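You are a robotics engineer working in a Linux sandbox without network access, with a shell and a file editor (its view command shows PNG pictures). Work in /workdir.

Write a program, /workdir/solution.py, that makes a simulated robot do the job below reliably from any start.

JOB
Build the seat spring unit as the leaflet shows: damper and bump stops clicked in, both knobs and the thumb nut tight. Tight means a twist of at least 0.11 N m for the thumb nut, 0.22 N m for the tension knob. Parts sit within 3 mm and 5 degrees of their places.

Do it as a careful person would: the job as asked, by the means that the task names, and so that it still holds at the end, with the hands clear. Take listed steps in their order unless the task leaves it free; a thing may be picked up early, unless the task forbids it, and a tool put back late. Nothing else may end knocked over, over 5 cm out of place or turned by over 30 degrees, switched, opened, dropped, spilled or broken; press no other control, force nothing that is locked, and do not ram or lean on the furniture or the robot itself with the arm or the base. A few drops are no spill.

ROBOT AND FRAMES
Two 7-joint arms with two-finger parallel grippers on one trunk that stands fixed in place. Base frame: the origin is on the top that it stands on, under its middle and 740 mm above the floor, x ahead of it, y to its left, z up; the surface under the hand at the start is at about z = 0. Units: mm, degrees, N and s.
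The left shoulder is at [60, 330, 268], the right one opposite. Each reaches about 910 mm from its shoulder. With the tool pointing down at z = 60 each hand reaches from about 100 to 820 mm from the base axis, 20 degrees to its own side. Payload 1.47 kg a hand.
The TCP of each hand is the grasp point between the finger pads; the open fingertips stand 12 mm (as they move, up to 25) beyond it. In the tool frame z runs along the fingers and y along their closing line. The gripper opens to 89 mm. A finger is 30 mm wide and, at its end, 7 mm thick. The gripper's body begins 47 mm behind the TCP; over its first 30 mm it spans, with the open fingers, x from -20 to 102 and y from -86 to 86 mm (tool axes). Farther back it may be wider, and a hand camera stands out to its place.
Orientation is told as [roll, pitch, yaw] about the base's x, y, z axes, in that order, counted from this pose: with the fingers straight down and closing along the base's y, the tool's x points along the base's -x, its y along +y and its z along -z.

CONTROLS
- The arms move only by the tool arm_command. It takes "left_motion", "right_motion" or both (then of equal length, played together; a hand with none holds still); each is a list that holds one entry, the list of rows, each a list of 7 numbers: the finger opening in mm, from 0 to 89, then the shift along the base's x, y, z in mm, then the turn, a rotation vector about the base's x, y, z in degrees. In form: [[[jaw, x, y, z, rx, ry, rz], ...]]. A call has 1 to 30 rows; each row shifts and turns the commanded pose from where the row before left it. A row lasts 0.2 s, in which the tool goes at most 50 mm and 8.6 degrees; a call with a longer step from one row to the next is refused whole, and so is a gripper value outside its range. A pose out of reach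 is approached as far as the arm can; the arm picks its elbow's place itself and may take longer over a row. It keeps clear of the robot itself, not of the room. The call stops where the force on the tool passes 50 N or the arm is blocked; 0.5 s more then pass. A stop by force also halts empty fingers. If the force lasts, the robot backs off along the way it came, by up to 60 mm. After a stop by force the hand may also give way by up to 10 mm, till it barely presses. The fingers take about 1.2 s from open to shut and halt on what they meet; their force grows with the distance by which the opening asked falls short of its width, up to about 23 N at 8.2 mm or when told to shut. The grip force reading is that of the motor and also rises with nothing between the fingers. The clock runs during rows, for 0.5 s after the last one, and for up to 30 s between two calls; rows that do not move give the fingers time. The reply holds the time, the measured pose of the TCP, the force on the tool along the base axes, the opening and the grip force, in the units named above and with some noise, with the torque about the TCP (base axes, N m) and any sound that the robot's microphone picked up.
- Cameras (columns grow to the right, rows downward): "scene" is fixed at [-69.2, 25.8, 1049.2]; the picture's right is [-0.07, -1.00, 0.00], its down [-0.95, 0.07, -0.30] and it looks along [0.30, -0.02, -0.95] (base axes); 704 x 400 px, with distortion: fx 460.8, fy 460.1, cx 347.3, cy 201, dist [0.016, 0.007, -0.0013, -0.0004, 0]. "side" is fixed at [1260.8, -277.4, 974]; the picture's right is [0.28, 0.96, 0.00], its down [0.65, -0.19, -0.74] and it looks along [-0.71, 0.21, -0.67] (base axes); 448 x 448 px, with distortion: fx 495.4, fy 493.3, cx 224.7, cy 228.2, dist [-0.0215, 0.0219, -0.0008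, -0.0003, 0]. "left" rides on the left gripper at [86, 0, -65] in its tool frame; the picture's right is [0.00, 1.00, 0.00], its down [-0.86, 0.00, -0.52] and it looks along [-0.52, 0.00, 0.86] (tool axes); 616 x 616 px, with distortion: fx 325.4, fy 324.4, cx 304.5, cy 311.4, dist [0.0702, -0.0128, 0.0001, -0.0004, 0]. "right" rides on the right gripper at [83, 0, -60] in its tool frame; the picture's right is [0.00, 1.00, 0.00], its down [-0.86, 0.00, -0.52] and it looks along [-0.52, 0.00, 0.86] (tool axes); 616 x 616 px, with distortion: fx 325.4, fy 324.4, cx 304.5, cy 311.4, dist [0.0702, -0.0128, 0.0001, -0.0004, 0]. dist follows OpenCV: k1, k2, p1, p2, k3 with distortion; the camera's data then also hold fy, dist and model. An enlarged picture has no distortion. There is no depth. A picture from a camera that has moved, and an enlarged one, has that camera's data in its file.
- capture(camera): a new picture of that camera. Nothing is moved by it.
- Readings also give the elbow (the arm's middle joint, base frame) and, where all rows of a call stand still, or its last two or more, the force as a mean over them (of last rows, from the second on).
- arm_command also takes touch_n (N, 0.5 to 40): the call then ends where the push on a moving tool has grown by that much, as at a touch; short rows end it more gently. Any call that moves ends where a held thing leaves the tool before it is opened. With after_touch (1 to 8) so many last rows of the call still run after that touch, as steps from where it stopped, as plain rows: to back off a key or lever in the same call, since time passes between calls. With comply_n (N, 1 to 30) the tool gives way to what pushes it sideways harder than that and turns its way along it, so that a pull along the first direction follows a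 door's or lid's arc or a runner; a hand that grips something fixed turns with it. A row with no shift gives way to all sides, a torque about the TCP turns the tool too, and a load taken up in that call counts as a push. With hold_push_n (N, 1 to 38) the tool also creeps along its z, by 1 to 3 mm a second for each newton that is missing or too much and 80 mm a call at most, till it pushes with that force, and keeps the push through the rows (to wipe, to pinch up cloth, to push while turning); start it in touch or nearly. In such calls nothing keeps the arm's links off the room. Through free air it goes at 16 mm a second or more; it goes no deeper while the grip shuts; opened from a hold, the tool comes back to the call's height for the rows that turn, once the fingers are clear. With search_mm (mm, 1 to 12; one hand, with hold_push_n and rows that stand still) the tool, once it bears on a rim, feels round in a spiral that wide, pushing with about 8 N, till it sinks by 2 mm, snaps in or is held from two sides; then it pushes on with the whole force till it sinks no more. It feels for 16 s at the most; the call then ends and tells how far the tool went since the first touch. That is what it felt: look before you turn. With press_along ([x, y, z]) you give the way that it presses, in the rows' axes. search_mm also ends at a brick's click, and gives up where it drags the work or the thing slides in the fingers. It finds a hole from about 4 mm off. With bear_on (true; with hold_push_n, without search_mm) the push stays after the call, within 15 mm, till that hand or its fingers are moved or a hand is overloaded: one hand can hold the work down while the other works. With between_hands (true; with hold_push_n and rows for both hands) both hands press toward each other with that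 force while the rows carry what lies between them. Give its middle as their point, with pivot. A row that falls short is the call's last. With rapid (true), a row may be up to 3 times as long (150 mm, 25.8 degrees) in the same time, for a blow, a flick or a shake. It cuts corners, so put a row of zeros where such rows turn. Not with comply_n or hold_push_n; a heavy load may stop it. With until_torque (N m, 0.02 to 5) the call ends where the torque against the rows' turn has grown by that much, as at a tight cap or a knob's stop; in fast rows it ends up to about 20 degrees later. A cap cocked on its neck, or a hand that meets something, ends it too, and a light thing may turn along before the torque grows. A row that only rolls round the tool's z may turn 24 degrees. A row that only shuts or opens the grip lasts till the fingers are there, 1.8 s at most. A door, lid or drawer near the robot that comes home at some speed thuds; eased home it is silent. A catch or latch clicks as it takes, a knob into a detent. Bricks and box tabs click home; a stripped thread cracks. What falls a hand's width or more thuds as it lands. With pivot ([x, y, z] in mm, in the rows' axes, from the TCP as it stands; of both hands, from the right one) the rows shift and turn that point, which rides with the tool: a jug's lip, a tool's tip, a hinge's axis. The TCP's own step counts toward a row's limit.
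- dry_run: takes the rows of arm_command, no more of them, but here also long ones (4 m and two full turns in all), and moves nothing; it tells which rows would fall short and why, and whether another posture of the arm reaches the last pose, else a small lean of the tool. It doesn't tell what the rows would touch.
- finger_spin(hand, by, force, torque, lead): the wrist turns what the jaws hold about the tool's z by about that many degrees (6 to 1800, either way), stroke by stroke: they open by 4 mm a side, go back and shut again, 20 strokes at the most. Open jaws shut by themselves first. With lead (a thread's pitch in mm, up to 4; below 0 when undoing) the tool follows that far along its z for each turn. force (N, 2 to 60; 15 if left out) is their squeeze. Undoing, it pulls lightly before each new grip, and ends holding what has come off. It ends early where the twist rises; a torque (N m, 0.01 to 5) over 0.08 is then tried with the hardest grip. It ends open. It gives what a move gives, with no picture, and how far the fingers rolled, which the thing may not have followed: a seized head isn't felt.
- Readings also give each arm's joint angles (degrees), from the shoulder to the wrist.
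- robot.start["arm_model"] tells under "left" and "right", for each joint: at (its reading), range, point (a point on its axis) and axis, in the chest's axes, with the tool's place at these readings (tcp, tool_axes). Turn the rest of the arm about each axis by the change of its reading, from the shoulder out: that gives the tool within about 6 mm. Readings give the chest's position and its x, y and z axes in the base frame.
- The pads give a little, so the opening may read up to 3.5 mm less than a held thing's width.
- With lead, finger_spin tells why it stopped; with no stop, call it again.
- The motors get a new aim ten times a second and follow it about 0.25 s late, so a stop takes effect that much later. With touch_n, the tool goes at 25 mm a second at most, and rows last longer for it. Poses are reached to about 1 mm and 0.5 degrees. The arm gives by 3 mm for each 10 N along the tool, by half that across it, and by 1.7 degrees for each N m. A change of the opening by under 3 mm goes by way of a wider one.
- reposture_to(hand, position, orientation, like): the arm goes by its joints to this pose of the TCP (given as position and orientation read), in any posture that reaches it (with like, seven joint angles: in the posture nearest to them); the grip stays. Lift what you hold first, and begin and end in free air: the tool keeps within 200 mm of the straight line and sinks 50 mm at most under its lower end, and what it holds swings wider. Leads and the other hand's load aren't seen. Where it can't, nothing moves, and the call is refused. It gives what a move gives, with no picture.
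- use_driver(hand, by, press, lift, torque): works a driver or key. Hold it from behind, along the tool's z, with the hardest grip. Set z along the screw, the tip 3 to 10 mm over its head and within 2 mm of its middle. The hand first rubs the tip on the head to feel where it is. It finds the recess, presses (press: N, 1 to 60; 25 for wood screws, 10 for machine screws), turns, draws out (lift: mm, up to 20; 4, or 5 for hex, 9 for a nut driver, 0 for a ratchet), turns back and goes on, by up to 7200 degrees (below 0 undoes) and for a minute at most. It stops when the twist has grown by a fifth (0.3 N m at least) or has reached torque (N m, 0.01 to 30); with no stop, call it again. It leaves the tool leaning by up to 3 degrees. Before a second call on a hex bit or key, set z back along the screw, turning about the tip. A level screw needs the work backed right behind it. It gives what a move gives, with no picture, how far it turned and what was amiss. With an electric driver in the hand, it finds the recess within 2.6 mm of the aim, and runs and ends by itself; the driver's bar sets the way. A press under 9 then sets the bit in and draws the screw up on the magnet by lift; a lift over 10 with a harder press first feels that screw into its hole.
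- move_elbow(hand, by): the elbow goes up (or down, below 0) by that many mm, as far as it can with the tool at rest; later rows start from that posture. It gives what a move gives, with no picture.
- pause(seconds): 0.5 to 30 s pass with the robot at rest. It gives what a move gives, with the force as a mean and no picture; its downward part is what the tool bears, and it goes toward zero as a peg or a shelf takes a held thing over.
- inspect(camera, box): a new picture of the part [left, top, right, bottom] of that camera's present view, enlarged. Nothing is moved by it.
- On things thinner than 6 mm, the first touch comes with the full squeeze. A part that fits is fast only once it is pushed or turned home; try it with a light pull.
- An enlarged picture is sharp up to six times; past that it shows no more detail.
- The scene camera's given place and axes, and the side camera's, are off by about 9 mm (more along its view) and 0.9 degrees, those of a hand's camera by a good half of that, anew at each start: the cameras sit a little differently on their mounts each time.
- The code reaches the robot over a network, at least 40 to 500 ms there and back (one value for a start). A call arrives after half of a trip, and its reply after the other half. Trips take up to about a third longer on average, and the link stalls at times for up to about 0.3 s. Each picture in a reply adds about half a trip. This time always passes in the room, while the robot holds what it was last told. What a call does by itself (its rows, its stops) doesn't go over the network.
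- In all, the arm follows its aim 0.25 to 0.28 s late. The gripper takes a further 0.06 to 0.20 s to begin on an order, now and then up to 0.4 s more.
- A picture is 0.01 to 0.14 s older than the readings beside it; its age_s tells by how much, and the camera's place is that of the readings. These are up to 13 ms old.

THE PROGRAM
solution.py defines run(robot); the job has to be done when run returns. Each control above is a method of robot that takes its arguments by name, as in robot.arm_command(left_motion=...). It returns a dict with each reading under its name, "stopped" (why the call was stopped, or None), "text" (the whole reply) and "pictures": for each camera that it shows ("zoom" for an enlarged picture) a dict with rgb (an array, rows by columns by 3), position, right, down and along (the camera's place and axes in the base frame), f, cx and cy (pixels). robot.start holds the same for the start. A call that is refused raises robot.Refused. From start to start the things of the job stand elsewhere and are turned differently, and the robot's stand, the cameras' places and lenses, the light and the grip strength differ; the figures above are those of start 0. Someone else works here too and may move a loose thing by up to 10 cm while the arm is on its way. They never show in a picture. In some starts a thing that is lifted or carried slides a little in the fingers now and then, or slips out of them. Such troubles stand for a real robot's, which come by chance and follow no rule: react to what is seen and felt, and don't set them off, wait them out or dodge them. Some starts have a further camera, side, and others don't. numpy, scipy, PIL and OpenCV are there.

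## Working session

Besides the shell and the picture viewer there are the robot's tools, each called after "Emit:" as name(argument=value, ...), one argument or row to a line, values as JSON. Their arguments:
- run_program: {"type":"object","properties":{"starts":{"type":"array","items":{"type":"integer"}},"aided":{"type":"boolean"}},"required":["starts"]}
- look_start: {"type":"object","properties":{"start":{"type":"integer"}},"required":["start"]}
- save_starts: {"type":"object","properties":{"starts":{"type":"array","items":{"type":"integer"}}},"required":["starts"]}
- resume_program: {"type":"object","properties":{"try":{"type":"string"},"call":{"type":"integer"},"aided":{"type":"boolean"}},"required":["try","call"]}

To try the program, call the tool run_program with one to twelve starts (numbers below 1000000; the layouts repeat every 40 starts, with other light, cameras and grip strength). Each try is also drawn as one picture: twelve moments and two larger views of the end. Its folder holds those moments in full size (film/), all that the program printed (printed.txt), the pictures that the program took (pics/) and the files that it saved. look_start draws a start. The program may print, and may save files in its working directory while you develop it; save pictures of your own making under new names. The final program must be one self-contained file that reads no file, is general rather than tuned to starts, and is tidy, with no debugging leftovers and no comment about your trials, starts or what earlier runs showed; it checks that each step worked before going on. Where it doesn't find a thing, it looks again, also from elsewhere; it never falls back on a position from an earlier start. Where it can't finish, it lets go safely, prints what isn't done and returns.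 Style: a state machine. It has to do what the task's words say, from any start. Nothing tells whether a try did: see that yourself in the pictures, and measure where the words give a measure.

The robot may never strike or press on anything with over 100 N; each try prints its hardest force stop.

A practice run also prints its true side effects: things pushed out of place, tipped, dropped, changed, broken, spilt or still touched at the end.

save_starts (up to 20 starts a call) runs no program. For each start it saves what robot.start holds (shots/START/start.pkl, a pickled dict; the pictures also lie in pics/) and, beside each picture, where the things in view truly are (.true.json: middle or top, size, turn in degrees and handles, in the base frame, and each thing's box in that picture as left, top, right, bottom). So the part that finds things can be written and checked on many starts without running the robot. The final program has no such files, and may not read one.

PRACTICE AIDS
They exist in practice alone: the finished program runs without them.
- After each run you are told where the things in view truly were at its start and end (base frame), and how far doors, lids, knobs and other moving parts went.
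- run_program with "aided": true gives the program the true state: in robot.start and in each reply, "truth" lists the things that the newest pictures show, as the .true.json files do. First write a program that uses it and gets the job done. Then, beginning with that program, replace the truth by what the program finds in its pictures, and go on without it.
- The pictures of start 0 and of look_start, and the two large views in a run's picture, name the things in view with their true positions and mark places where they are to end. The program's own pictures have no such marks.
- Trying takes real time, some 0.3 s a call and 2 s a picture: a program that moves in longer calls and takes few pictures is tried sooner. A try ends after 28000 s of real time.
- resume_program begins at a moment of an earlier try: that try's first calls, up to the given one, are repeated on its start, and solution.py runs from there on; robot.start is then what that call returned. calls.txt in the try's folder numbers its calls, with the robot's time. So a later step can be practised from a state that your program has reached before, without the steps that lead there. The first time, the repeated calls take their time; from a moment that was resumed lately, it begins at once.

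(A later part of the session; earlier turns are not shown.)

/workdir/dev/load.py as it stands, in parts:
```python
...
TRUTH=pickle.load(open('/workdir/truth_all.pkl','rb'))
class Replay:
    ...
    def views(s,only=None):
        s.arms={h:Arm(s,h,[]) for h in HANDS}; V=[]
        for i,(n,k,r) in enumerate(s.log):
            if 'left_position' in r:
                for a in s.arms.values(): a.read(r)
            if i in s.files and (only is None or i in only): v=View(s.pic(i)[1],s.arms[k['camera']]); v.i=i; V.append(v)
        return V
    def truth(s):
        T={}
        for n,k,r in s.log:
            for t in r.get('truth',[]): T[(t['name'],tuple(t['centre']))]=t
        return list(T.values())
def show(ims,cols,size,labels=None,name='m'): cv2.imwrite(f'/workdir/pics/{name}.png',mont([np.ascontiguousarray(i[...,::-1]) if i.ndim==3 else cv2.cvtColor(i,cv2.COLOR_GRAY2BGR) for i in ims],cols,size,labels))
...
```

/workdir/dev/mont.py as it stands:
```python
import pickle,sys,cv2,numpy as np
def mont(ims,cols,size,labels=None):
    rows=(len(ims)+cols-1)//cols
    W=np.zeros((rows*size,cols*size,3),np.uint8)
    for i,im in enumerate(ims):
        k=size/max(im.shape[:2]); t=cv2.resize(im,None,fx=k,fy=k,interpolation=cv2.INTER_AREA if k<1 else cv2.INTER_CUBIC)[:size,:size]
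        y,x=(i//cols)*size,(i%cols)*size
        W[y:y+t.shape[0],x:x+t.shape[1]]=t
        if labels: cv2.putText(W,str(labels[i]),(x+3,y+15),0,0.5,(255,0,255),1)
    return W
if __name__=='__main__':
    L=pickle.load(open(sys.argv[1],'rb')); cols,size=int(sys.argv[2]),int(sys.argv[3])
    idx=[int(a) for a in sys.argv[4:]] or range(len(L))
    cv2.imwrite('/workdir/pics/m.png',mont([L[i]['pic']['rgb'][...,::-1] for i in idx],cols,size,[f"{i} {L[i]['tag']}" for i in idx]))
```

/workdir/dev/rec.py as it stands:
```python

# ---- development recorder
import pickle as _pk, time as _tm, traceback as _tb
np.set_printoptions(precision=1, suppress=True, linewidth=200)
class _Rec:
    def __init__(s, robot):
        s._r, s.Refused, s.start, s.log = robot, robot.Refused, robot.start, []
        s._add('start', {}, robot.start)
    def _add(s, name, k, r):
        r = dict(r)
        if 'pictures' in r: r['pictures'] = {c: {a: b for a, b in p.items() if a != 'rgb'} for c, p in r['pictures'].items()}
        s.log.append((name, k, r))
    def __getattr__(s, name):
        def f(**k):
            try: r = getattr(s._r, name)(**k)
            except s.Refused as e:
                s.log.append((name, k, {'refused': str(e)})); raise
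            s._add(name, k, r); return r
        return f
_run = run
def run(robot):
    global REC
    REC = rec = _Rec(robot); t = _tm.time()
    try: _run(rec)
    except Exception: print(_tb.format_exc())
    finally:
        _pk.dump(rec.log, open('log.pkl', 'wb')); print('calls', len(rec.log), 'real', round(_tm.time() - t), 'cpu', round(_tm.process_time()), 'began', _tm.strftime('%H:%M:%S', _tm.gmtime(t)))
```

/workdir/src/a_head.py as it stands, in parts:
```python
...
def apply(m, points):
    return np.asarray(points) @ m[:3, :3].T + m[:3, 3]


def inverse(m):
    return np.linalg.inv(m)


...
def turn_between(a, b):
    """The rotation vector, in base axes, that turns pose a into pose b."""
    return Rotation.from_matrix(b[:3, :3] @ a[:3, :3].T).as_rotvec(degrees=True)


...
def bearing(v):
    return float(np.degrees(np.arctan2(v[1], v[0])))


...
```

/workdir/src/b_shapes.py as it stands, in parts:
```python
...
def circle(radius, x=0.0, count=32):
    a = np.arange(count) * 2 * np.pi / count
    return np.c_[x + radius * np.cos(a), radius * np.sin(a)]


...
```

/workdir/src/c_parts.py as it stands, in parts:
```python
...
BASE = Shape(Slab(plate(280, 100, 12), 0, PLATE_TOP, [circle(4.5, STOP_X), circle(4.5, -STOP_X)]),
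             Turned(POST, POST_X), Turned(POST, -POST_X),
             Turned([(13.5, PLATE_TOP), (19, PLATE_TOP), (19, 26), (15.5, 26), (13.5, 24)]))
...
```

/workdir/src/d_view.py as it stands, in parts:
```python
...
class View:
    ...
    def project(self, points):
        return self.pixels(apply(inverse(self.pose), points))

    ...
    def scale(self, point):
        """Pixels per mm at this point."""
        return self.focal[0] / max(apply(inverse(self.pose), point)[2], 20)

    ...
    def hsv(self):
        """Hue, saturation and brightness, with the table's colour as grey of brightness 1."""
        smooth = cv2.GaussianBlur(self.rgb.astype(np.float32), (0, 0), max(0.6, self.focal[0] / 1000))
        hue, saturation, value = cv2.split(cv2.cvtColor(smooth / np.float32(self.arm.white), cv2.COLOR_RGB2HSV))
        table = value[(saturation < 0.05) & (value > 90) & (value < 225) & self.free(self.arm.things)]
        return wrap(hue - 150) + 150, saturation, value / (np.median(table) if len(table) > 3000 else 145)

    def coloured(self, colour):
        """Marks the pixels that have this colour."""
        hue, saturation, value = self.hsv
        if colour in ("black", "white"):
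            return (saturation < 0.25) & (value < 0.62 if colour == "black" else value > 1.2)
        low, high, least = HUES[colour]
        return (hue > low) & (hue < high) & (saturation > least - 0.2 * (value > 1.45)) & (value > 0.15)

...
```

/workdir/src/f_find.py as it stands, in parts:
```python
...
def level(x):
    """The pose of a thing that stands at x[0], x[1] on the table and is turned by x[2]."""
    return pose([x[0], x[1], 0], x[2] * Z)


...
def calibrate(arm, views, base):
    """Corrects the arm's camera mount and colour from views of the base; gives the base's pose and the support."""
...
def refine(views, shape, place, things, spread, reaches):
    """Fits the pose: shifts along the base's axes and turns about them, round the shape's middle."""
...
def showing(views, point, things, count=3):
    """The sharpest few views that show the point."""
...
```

Emit:
run_program(
  starts=[8,13,24,30],
  aided=true,
)

```text
start 8: the program ran to its end; ended at 118 s after 39 calls; force stops 0; side effects: none; picture: runs/008_start8/film.png
truly, at the start (base frame, mm): spring unit base middle [380.0, 50.0, 64.0], turned -90.0 degrees; seat bracket middle [165.0, -113.0, 12.0], turned 89.0 degrees; rubber buffer middle [672.0, -219.0, 6.0], turned 84.0 degrees; spring cup middle [382.0, 453.0, 10.0], turned 55.0 degrees; coil spring middle [332.0, 261.0, 36.0], turned 90.0 degrees; guide bush middle [416.0, -149.0, 14.0], turned 84.0 degrees; spring cup middle [432.0, 340.0, 10.0], turned 63.0 degrees; coil spring middle [151.0, 99.0, 36.0], turned 152.0 degrees; guide bush middle [240.0, -140.0, 14.0], turned -21.0 degrees; damper middle [452.0, -326.0, 55.0], turned -89.0 degrees; thumb nut middle [306.0, -160.0, 9.0], turned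 -18.0 degrees; bump stop middle [556.0, -176.0, 24.0], turned -50.0 degrees; tension knob middle [250.0, -237.0, 12.0], turned 59.0 degrees; bump stop middle [522.0, -422.0, 24.0], turned 88.0 degrees; tension knob middle [236.0, -370.0, 12.0], turned -155.0 degrees; bracket rest middle [250.0, 50.0, 6.0], turned -90.0 degrees
truly, at the end (base frame, mm): spring unit base middle [380.0, 50.0, 64.0], turned -90.0 degrees; seat bracket middle [165.0, -113.0, 12.0], turned 89.0 degrees; rubber buffer middle [672.0, -219.0, 6.0], turned 84.0 degrees; spring cup middle [382.0, 453.0, 10.0], turned 55.0 degrees; coil spring middle [332.0, 261.0, 36.0], turned 90.0 degrees; guide bush middle [416.0, -149.0, 14.0], turned 84.0 degrees; spring cup middle [432.0, 340.0, 10.0], turned 63.0 degrees; coil spring middle [151.0, 99.0, 36.0], turned 152.0 degrees; guide bush middle [240.0, -140.0, 14.0], turned -21.0 degrees; damper middle [452.0, -326.0, 55.0], turned -89.0 degrees; thumb nut middle [306.0, -160.0, 9.0], turned -18.0 degrees; bump stop middle [556.0, -176.0, 24.0], turned -50.0 degrees; tension knob middle [250.0, -237.0, 12.0], turned 59.0 degrees; bump stop middle [522.0, -422.0, 24.0], turned 88.0 degrees; tension knob middle [236.0, -370.0, 12.0], turned -155.0 degrees; parts rack middle [426.0, -271.0, 9.0], turned -89.0 degrees
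[24 55s] calibrated right 0.89 [379.9  49.8   0. ] 90.1
[36 82s] calibrated left 0.75 [380.   50.2   0. ] 89.73
[36 82s] found rack [ 424.7 -270.9    9. ] 0 0
[36 82s] found bracket [ 162.8 -113.2   11.2] 2 0.77
[36 82s] found rest [250.1  49.4   6. ] 0 0
[36 82s] found spring [330.7 261.8  36. ] 0 0.79
[36 82s] found spring [150.1  98.   36. ] 0 0.73
[36 82s] found spring cup [432.  340.9   9.5] 0 0.82
[36 82s] found spring cup [384.  453.6   9.5] 0 0.78
[36 82s] found damper [ 450.6 -328.    55. ] 0 0.51
[36 82s] found rubber buffer [ 672.9 -218.6    6. ] 0 0.69
[36 82s] found tension knob [ 248.6 -237.9   11.5] 0 0.6
[36 82s] found tension knob [ 234.9 -370.6   11.5] 0 0.57
[36 82s] found bump stop [ 556.1 -176.4   23.5] 0 0.67
[36 82s] found bump stop [ 523.2 -422.2   23.5] 0 0.67
[36 82s] found thumb nut [ 306.4 -159.8    8.5] 0 0.9
[36 82s] found guide bush [ 416.5 -149.2   14. ] 0 0.59
[36 82s] found guide bush [ 239.9 -141.1   14. ] 0 0.48
[36 82s] missing []
[36 82s] plan damper left 0 2.9 lean 25 drop 0
Traceback (most recent call last):
  File "solution.py", line 1535, in run
    try: _run(rec)
         ~~~~^^^^^
  File "solution.py", line 1507, in run
    Job(robot).run()
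    ~~~~~~~~~~~~~~^^
  File "solution.py", line 1311, in run
    state = state()
  File "solution.py", line 1423, in approach
    note("seen", place[:3, 3], place[:3, 3] - part.pose[:3, 3], round(angle_between(place[:3, 2], Z)), round(score, 2))
                 ~~~~~^^^^^^^
TypeError: 'NoneType' object is not subscriptable

calls 40 real 193 cpu 52 began 03:57:30

start 13: the program ran to its end; ended at 113 s after 40 calls; force stops 0; side effects: none; picture: runs/008_start13/film.png
truly, at the start (base frame, mm): spring unit base middle [406.0, 76.0, 64.0], turned -81.0 degrees; seat bracket middle [155.0, 29.0, 12.0], turned -102.0 degrees; rubber buffer middle [445.0, -402.0, 6.0], turned -171.0 degrees; spring cup middle [425.0, 319.0, 10.0], turned 123.0 degrees; coil spring middle [519.0, 291.0, 36.0], turned 105.0 degrees; guide bush middle [151.0, -177.0, 14.0], turned -31.0 degrees; spring cup middle [475.0, 403.0, 10.0], turned 18.0 degrees; coil spring middle [169.0, 243.0, 36.0], turned -8.0 degrees; guide bush middle [293.0, -365.0, 14.0], turned -69.0 degrees; damper middle [439.0, -234.0, 55.0], turned -72.0 degrees; thumb nut middle [404.0, -339.0, 9.0], turned 179.0 degrees; bump stop middle [207.0, -328.0, 24.0], turned 160.0 degrees; tension knob middle [578.0, -342.0, 12.0], turned -92.0 degrees; bump stop middle [298.0, -17.0, 24.0], turned 112.0 degrees; tension knob middle [239.0, -161.0, 12.0], turned -146.0 degrees; parts rack middle [397.0, -190.0, 9.0], turned -72.0 degrees
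truly, at the end (base frame, mm): spring unit base middle [406.0, 76.0, 64.0], turned -81.0 degrees; seat bracket middle [155.0, 29.0, 12.0], turned -102.0 degrees; rubber buffer middle [445.0, -402.0, 6.0], turned -171.0 degrees; spring cup middle [425.0, 319.0, 10.0], turned 123.0 degrees; coil spring middle [519.0, 291.0, 36.0], turned 105.0 degrees; guide bush middle [151.0, -177.0, 14.0], turned -31.0 degrees; spring cup middle [475.0, 403.0, 10.0], turned 18.0 degrees; coil spring middle [169.0, 243.0, 36.0], turned -8.0 degrees; guide bush middle [293.0, -365.0, 14.0], turned -69.0 degrees; damper middle [439.0, -234.0, 55.0], turned -72.0 degrees; thumb nut middle [404.0, -339.0, 9.0], turned 179.0 degrees; bump stop middle [207.0, -328.0, 24.0], turned 160.0 degrees; tension knob middle [578.0, -342.0, 12.0], turned -92.0 degrees; bump stop middle [298.0, -17.0, 24.0], turned 112.0 degrees; tension knob middle [239.0, -161.0, 12.0], turned -146.0 degrees; parts rack middle [397.0, -190.0, 9.0], turned -72.0 degrees
[25 54s] calibrated right 0.87 [406.1  75.8   0. ] 98.37
[37 79s] calibrated left 0.84 [405.8  76.    0. ] 98.48
[37 79s] found rack [ 396.4 -191.     9. ] 0 0
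[37 79s] found bracket [154.1  29.9  10.7] 1 0.89
[37 79s] found rest [249.9  51.1   6. ] 0 0
[37 79s] found spring [168.4 244.5  36. ] 0 0.82
[37 79s] found spring [519.8 290.8  36. ] 0 0.82
[37 79s] found spring cup [476.5 403.2   9.5] 0 0.88
[37 79s] found spring cup [425.8 319.7   9.5] 0 0.87
[37 79s] found damper [ 438.2 -235.3   55. ] 0 0.55
[37 79s] found rubber buffer [ 443.7 -404.5    6. ] 0 0.77
[37 79s] found tension knob [ 238.  -160.8   11.5] 0 0.67
[37 79s] found tension knob [ 577.4 -343.    11.5] 0 0.67
[37 79s] found bump stop [297.1 -16.5  23.5] 0 0.83
[37 79s] found bump stop [ 555.3 -655.4   23.5] 0 0.57
[37 79s] found thumb nut [ 402.8 -340.7    8.5] 0 0.76
[37 79s] found guide bush [ 148.5 -176.5   14. ] 0 0.51
[37 79s] found guide bush [ 287.9 -374.2   14.5] 68 0.44
[37 79s] missing []
[37 79s] plan damper left 0 1.9 lean 0 drop 0
Traceback (most recent call last):
  File "solution.py", line 1535, in run
    try: _run(rec)
         ~~~~^^^^^
  File "solution.py", line 1507, in run
    Job(robot).run()
    ~~~~~~~~~~~~~~^^
  File "solution.py", line 1311, in run
    state = state()
  File "solution.py", line 1423, in approach
    note("seen", place[:3, 3], place[:3, 3] - part.pose[:3, 3], round(angle_between(place[:3, 2], Z)), round(score, 2))
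                 ~~~~~^^^^^^^
TypeError: 'NoneType' object is not subscriptable

calls 41 real 188 cpu 44 began 03:57:31

start 24: the program ran to its end; ended at 105 s after 39 calls; force stops 0; side effects: none; picture: runs/008_start24/film.png
truly, at the start (base frame, mm): spring unit base middle [380.0, 50.0, 64.0], turned -90.0 degrees; seat bracket middle [229.0, 305.0, 12.0], turned 78.0 degrees; rubber buffer middle [416.0, -398.0, 6.0], turned -13.0 degrees; spring cup middle [171.0, 122.0, 10.0], turned 145.0 degrees; coil spring middle [443.0, 395.0, 36.0], turned -76.0 degrees; guide bush middle [133.0, -64.0, 14.0], turned -48.0 degrees; spring cup middle [378.0, 275.0, 10.0], turned 102.0 degrees; coil spring middle [449.0, 493.0, 36.0], turned -103.0 degrees; guide bush middle [273.0, -191.0, 14.0], turned -40.0 degrees; damper middle [446.0, -305.0, 55.0], turned -90.0 degrees; thumb nut middle [338.0, -125.0, 9.0], turned -154.0 degrees; bump stop middle [254.0, -62.0, 24.0], turned -51.0 degrees; tension knob middle [158.0, -162.0, 12.0], turned -59.0 degrees; bump stop middle [557.0, -266.0, 24.0], turned 28.0 degrees; tension knob middle [257.0, -297.0, 12.0], turned -31.0 degrees; parts rack middle [420.0, -250.0, 9.0], turned -90.0 degrees
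truly, at the end (base frame, mm): spring unit base middle [380.0, 50.0, 64.0], turned -90.0 degrees; seat bracket middle [229.0, 305.0, 12.0], turned 78.0 degrees; rubber buffer middle [416.0, -398.0, 6.0], turned -13.0 degrees; spring cup middle [171.0, 122.0, 10.0], turned 145.0 degrees; coil spring middle [443.0, 395.0, 36.0], turned -76.0 degrees; guide bush middle [133.0, -64.0, 14.0], turned -48.0 degrees; spring cup middle [378.0, 275.0, 10.0], turned 102.0 degrees; coil spring middle [449.0, 493.0, 36.0], turned -103.0 degrees; guide bush middle [273.0, -191.0, 14.0], turned -40.0 degrees; damper middle [446.0, -305.0, 55.0], turned -90.0 degrees; thumb nut middle [338.0, -125.0, 9.0], turned -154.0 degrees; bump stop middle [254.0, -62.0, 24.0], turned -51.0 degrees; tension knob middle [158.0, -162.0, 12.0], turned -59.0 degrees; bump stop middle [557.0, -266.0, 24.0], turned 28.0 degrees; tension knob middle [257.0, -297.0, 12.0], turned -31.0 degrees; parts rack middle [420.0, -250.0, 9.0], turned -90.0 degrees
[24 48s] calibrated right 0.92 [380.2  49.8   0. ] 89.97
[36 72s] calibrated left 0.88 [380.   49.7   0. ] 90.07
[36 72s] found rack [ 420.1 -250.3    9. ] 0 0
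[36 72s] found bracket [228.5 305.7  10.8] 1 0.84
[36 72s] found rest [259.5 106.5   6. ] 0 0
[36 72s] found spring [448.4 493.2  36. ] 0 0.94
[36 72s] found spring [443.7 395.3  36. ] 0 0.84
[36 72s] found spring cup [377.8 275.1   9.5] 0 0.95
[36 72s] found spring cup [170.5 122.2   9.5] 0 0.88
[36 72s] found damper [ 445.9 -305.2   55. ] 0 0.56
[36 72s] found rubber buffer [ 415.9 -399.3    6. ] 0 0.77
[36 72s] found tension knob [ 256.4 -298.1   11.5] 0 0.64
[36 72s] found tension knob [ 157.3 -161.2   11.5] 0 0.63
[36 72s] found bump stop [253.7 -61.9  23.5] 0 0.8
[36 72s] found bump stop [ 558.  -266.8   23.5] 0 0.77
[36 72s] found thumb nut [ 337.9 -125.3    8.5] 0 0.81
[36 72s] found guide bush [149.8 738.5  15. ] 90 0.47
[36 72s] found guide bush [-88.6 637.8  14.5] 68 0.39
[36 72s] missing []
[36 72s] plan damper left 0 2.6 lean 16 drop 0
Traceback (most recent call last):
  File "solution.py", line 1535, in run
    try: _run(rec)
         ~~~~^^^^^
  File "solution.py", line 1507, in run
    Job(robot).run()
    ~~~~~~~~~~~~~~^^
  File "solution.py", line 1311, in run
    state = state()
  File "solution.py", line 1423, in approach
    note("seen", place[:3, 3], place[:3, 3] - part.pose[:3, 3], round(angle_between(place[:3, 2], Z)), round(score, 2))
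                 ~~~~~^^^^^^^
TypeError: 'NoneType' object is not subscriptable

calls 40 real 168 cpu 41 began 03:57:29

start 30: the program ran to its end; ended at 127 s after 50 calls; force stops 0; side effects: none; picture: runs/008_start30/film.png
truly, at the start (base frame, mm): spring unit base middle [380.0, 150.0, 64.0], turned -90.0 degrees; seat bracket middle [137.0, 145.0, 19.0], turned 178.0 degrees; rubber buffer middle [452.0, -264.0, 6.0], turned 38.0 degrees; spring cup middle [317.0, 379.0, 10.0], turned -83.0 degrees; coil spring middle [206.0, 418.0, 36.0], turned 110.0 degrees; guide bush middle [190.0, 49.0, 14.0], turned 101.0 degrees; spring cup middle [490.0, 423.0, 10.0], turned -162.0 degrees; coil spring middle [326.0, 482.0, 36.0], turned 44.0 degrees; guide bush middle [270.0, -104.0, 14.0], turned -33.0 degrees; damper middle [447.0, -200.0, 55.0], turned -91.0 degrees; thumb nut middle [264.0, 50.0, 9.0], turned -62.0 degrees; bump stop middle [344.0, -25.0, 24.0], turned -120.0 degrees; tension knob middle [225.0, -233.0, 12.0], turned -4.0 degrees; bump stop middle [230.0, -33.0, 24.0], turned -45.0 degrees; tension knob middle [137.0, -65.0, 12.0], turned -64.0 degrees; leaflet middle [603.0, 127.0, 133.0], turned -88.0 degrees
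truly, at the end (base frame, mm): spring unit base middle [380.0, 150.0, 64.0], turned -90.0 degrees; seat bracket middle [137.0, 145.0, 19.0], turned 178.0 degrees; rubber buffer middle [452.0, -264.0, 6.0], turned 38.0 degrees; spring cup middle [317.0, 379.0, 10.0], turned -83.0 degrees; coil spring middle [206.0, 418.0, 36.0], turned 110.0 degrees; guide bush middle [190.0, 49.0, 14.0], turned 101.0 degrees; spring cup middle [490.0, 423.0, 10.0], turned -162.0 degrees; coil spring middle [326.0, 482.0, 36.0], turned 44.0 degrees; guide bush middle [270.0, -104.0, 14.0], turned -33.0 degrees; damper middle [447.0, -200.0, 55.0], turned -91.0 degrees; thumb nut middle [264.0, 50.0, 9.0], turned -62.0 degrees; bump stop middle [344.0, -25.0, 24.0], turned -120.0 degrees; tension knob middle [225.0, -233.0, 12.0], turned -4.0 degrees; bump stop middle [230.0, -33.0, 24.0], turned -45.0 degrees; tension knob middle [137.0, -65.0, 12.0], turned -64.0 degrees
[25 52s] calibrated right 0.83 [380.  149.9   0. ] 89.62
[37 76s] calibrated left 0.74 [379.8 149.9   0. ] 90.29
[37 76s] found rack [ 423.2 -143.9    9. ] 0 0
[37 76s] found bracket [136.3 146.1  17.9] 3 0.75
[37 76s] found rest [225.4 213.4   6. ] 0 0
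[37 76s] found spring [324.  482.9  36. ] 0 0.76
[37 76s] found spring [205.9 421.   22. ] 90 0.52
[37 76s] found spring cup [488.8 424.5   9.5] 0 0.75
[37 76s] found spring cup [317.7 380.6   9.5] 0 0.69
[37 76s] found damper [ 448.3 -199.3   55. ] 0 0.51
[37 76s] found rubber buffer [ 453.3 -264.1    6. ] 0 0.7
[37 76s] found tension knob [133.6 -65.5  11.5] 180 0.62
[37 76s] found tension knob [ 225.9 -233.4   11.5] 0 0.57
[37 76s] found bump stop [343.1 -25.3  23.5] 0 0.64
[37 76s] found bump stop [233.1 -30.7  23.5] 180 0.56
[37 76s] found thumb nut [263.3  49.6   8.5] 0 0.73
[37 76s] missing ['guide bush']
[43 115s] missing ['guide bush']
[50 127s] missing ['guide bush']
Traceback (most recent call last):
  File "solution.py", line 1535, in run
    try: _run(rec)
         ~~~~^^^^^
  File "solution.py", line 1507, in run
    Job(robot).run()
    ~~~~~~~~~~~~~~^^
  File "solution.py", line 1311, in run
    state = state()
  File "solution.py", line 1382, in take_stock
    raise Trouble("not found: " + ", ".join(missing))
<run_path>.Trouble: not found: guide bush

calls 51 real 207 cpu 48 began 03:57:31
```

```bash
cd /workdir; export OMP_NUM_THREADS=1; cat > dev/dbg.py <<'E'

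def note(*a):
    clock = next((r['clock'] for _, _, r in REC.log[::-1] if 'clock' in r), 0)
    with open('dbg.txt', 'a') as f:
        print(f"[{len(REC.log)-1} {clock:.0f}s]", *[round(float(x), 2) if isinstance(x, (float, np.floating)) else x for x in a], file=f)
E
sed -i "s/except Exception: print(_tb.format_exc())/except Exception as e: note(_tb.format_exc()[-900:]); print('CRASH', repr(e)[:100])/" dev/rec.py
cat > dev/t_cal.py <<'E'
import sys; sys.path.insert(0,'dev')
from load import *
for n in sys.argv[1:]:
    R=Replay(n); V=R.views(); t=[x for x in R.truth() if x['name']=='spring unit base'][0]; B=level([*t['centre'][:2],t['yaw']])
    print(n,t['centre'],t['yaw'])
    for a in R.arms.values():
        vs=[v for v in V if v.arm is a and v.focal[0]<340][:6]
        b,s=calibrate(a,vs,B); b,s=calibrate(a,vs,b); print(a.name,b[:2,3],round(bearing(b[:,0]),2),round(s,2))
        for v in vs:
            P,s=refine([v],BASE,b,[],[3,3,3,.01,.01,1],[3,2,1.2,.8,.6]); p=R.log[v.i][2]['pictures'][a.name]
            g=inverse(v.tool)@np.r_[p['position'],1]
            print('  ',v.i,'d',round(float(np.linalg.norm(v.eye-b[:3,3]))),P[:3,3]-b[:3,3],turn_between(b,P)[2].round(2),round(s,2),'age',p.get('age_s'),g[:3],np.degrees(v.tool[2,:2]).round(1),p['f'])
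E
python dev/t_cal.py 008_start30 008_start8
```

```text
008_start30 [380.0, 150.0, 64.0] -90.0
left [379.9 149.9] -89.75 0.74
   7 d 522 [ 0.5 -0.  -0.4] -0.21 0.78 age 0.031 [ 86.1  -1.  -65.7] [14.6  0.1] 325.4
   9 d 500 [-0.5 -2.4  0.9] -0.26 0.78 age 0.027 [ 87.7  -0.6 -64.2] [15.2  0.2] 325.4
   30 d 485 [-0.8  0.4 -0.9] -0.1 0.82 age 0.048 [ 87.3   0.3 -65.4] [0.2 0. ] 325.4
   32 d 297 [-0.3 -0.  -0.5] -0.02 0.79 age 0.035 [ 86.3   1.  -65.3] [-0.1  0. ] 325.4
   34 d 297 [-0.1  0.5  0.7] -0.03 0.81 age 0.045 [ 85.4   0.1 -65.4] [-0.1  0. ] 325.4
   37 d 296 [ 0.2  0.  -0.2] -0.1 0.84 age 0.039 [ 86.2  -0.8 -65.3] [-0.2 -0.1] 325.4
right [380.  149.9] -90.43 0.84
   14 d 499 [ 0.1 -0.7 -0.7] 0.1 0.77 age 0.021 [ 85.1   0.3 -66.4] [14.8 -0.1] 325.4
   16 d 605 [2.  1.7 1.1] 0.17 0.62 age 0.041 [ 85.7   0.5 -65.3] [14.6 -0.1] 325.4
   19 d 296 [ 0.1 -0.  -0.3] -0.2 0.85 age 0.029 [ 87.1   0.2 -64.7] [ 0.  -0.1] 325.4
   21 d 296 [0.1 0.3 0.1] 0.23 0.85 age 0.029 [ 86.1   1.  -64.8] [-0.1  0. ] 325.4
   23 d 298 [ 0.2 -0.1 -0. ] 0.07 0.9 age 0.045 [ 85.5   0.1 -65.1] [-0.1  0.2] 325.4
   25 d 299 [-0.4  0.1  0.4] 0.06 0.76 age 0.015 [ 85.7  -0.9 -64.8] [0.  0.3] 325.4
008_start8 [380.0, 50.0, 64.0] -90.0
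left [380.   50.2] -90.26 0.75
   6 d 479 [-0.5 -1.3  0.2] 0.14 0.7 age 0.032 [ 88.1   1.6 -64.9] [15.   0.3] 325.4
   8 d 503 [-0.5  0.  -1.4] -0.11 0.69 age 0.044 [ 87.5   0.4 -64.9] [15. -0.] 325.4
   29 d 486 [0.  0.1 0.4] -0.06 0.78 age 0.032 [ 86.3   1.  -65.3] [0.2 0.1] 325.4
   31 d 296 [-0.2  0.  -0.3] 0.06 0.83 age 0.037 [ 85.1   0.3 -65.5] [-0.2  0.2] 325.4
   33 d 296 [0.2 0.5 0.4] 0.0 0.79 age 0.05 [ 85.8  -0.7 -65.8] [-0.3  0.1] 325.4
   36 d 297 [ 0.1 -0.4 -0.1] 0.01 0.8 age 0.05 [ 87.6   0.1 -65.5] [-0.  -0.2] 325.4
right [379.9  49.8] -89.7 0.89
   13 d 480 [-0.4 -0.5  0.2] 0.19 0.89 age 0.051 [ 85.8  -0.4 -65.9] [14.7 -0.3] 325.4
   15 d 549 [-0.8  0.9 -2.5] -0.24 0.9 age 0.019 [ 86.8  -0.5 -65.2] [15.2  0. ] 325.4
   18 d 298 [0.1 0.  0.1] -0.08 0.92 age 0.026 [ 86.7   1.1 -65.1] [-0.1  0. ] 325.4
   20 d 296 [-0.1 -0.  -0.1] 0.15 0.92 age 0.034 [ 85.    0.6 -65.6] [-0.1 -0.2] 325.4
   22 d 296 [-0.   0.5 -0. ] -0.04 0.95 age 0.031 [ 86.3  -1.1 -65.2] [0.1 0.1] 325.4
   24 d 296 [-0.  -0.1  0.1] -0.05 0.86 age 0.024 [ 87.6  -0.3 -65.1] [0.2 0. ] 325.4
```

```bash
cd /workdir; export OMP_NUM_THREADS=1; cat > dev/t_crop.py <<'E'
import sys; sys.path.insert(0,'dev')
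from load import *
ims=[];lab=[]
name=sys.argv[1]
for n in sys.argv[2:]:
    R=Replay(n); V=R.views(); T=R.truth(); t=[x for x in T if x['name']=='spring unit base'][0]; B=level([*t['centre'][:2],t['yaw']])
    for a in R.arms.values(): calibrate(a,[v for v in V if v.arm is a and v.focal[0]<340][:6],B)
    for t in [x for x in T if x['name']==name][:1]:
        c=np.array(t['centre'])
        for v in showing(V,c,[],3):
            p=v.project(c).astype(int); r=int(45*v.scale(c)); sl=np.s_[max(p[1]-r,0):p[1]+r,max(p[0]-r,0):p[0]+r]
            ims+=[v.rgb[sl],(255*v.coloured('white')[sl]).astype(np.uint8)]; lab+=[f'{n[-2:]} {v.i}',f'{np.percentile(v.hsv[2][sl],95):.2f} {np.median(v.hsv[2][sl]):.2f}']
show(ims,6,170,lab)
E
python dev/t_crop.py "guide bush" 008_start30 008_start24 008_start13 008_start8
```

```text
(no output)
```

View /workdir/pics/m.png

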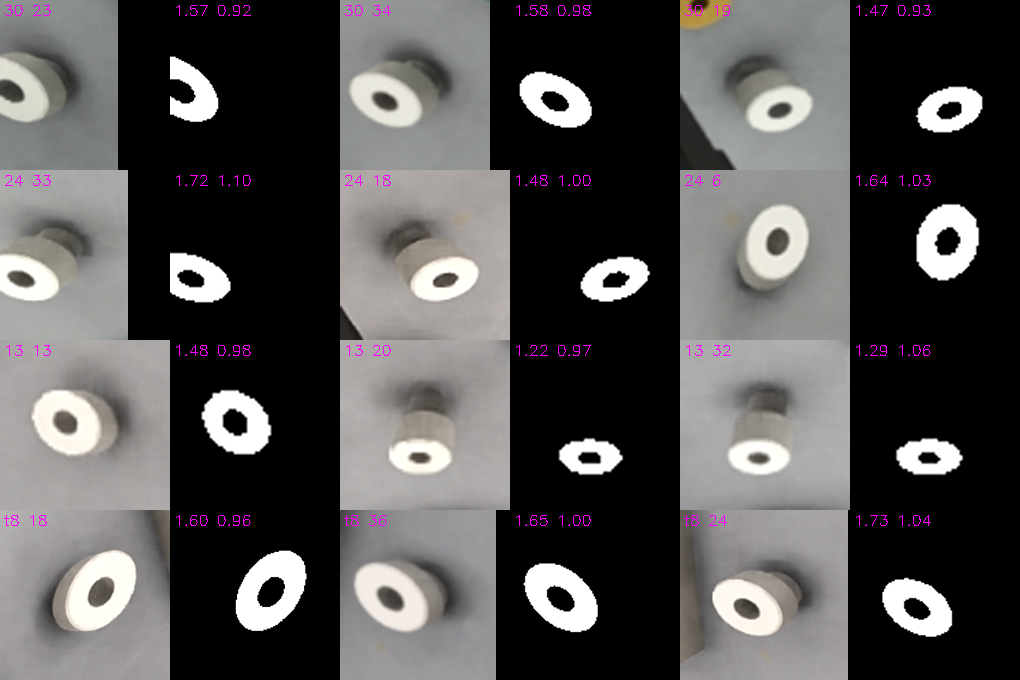

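```bash
cd /workdir; export OMP_NUM_THREADS=1; cat > /tmp/a.py <<'E'
import sys; sys.path.insert(0,'dev')
from load import *
ims=[];lab=[]
for n,pts in (('008_start24',[(149.8,738.5,15),(-88.6,637.8,14)]),('008_start13',[(555,-655,23),(207,-328,24)])):
    R=Replay(n); V=R.views(); T=R.truth(); t=[x for x in T if x['name']=='spring unit base'][0]; B=level([*t['centre'][:2],t['yaw']])
    for a in R.arms.values(): calibrate(a,[v for v in V if v.arm is a and v.focal[0]<340][:6],B)
    for c in pts:
        c=np.array(c)
        for v in showing(V,c,[],2):
            im=v.rgb.copy(); p=v.project(c).astype(int); cv2.circle(im,tuple(map(int,p)),20,(255,0,255),2); ims.append(im); lab.append(f'{n[-2:]} {v.i}')
show(ims,4,300,lab)
D=[];S=[]
for n,T in TRUTH.items():
    b=[x for x in T if x['name']=='spring unit base'][0]; B=level([*b['centre'][:2],b['yaw']])
    for t in T:
        if t['name'] not in('leaflet',): D.append(apply(inverse(B),t['centre'])); S.append(t['centre'])
D=np.array(D);S=np.array(S); print(D.min(0),D.max(0),np.percentile(np.hypot(D[:,0],D[:,1]),[50,90,99,100]),S.min(0),S.max(0))
E
python /tmp/a.py
```

```text
[-527.9 -367.7    6. ] [498.1 393.8  64. ] [291.  428.6 499.4 550.1] [  55. -746.    6.] [868. 578.  64.]
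```

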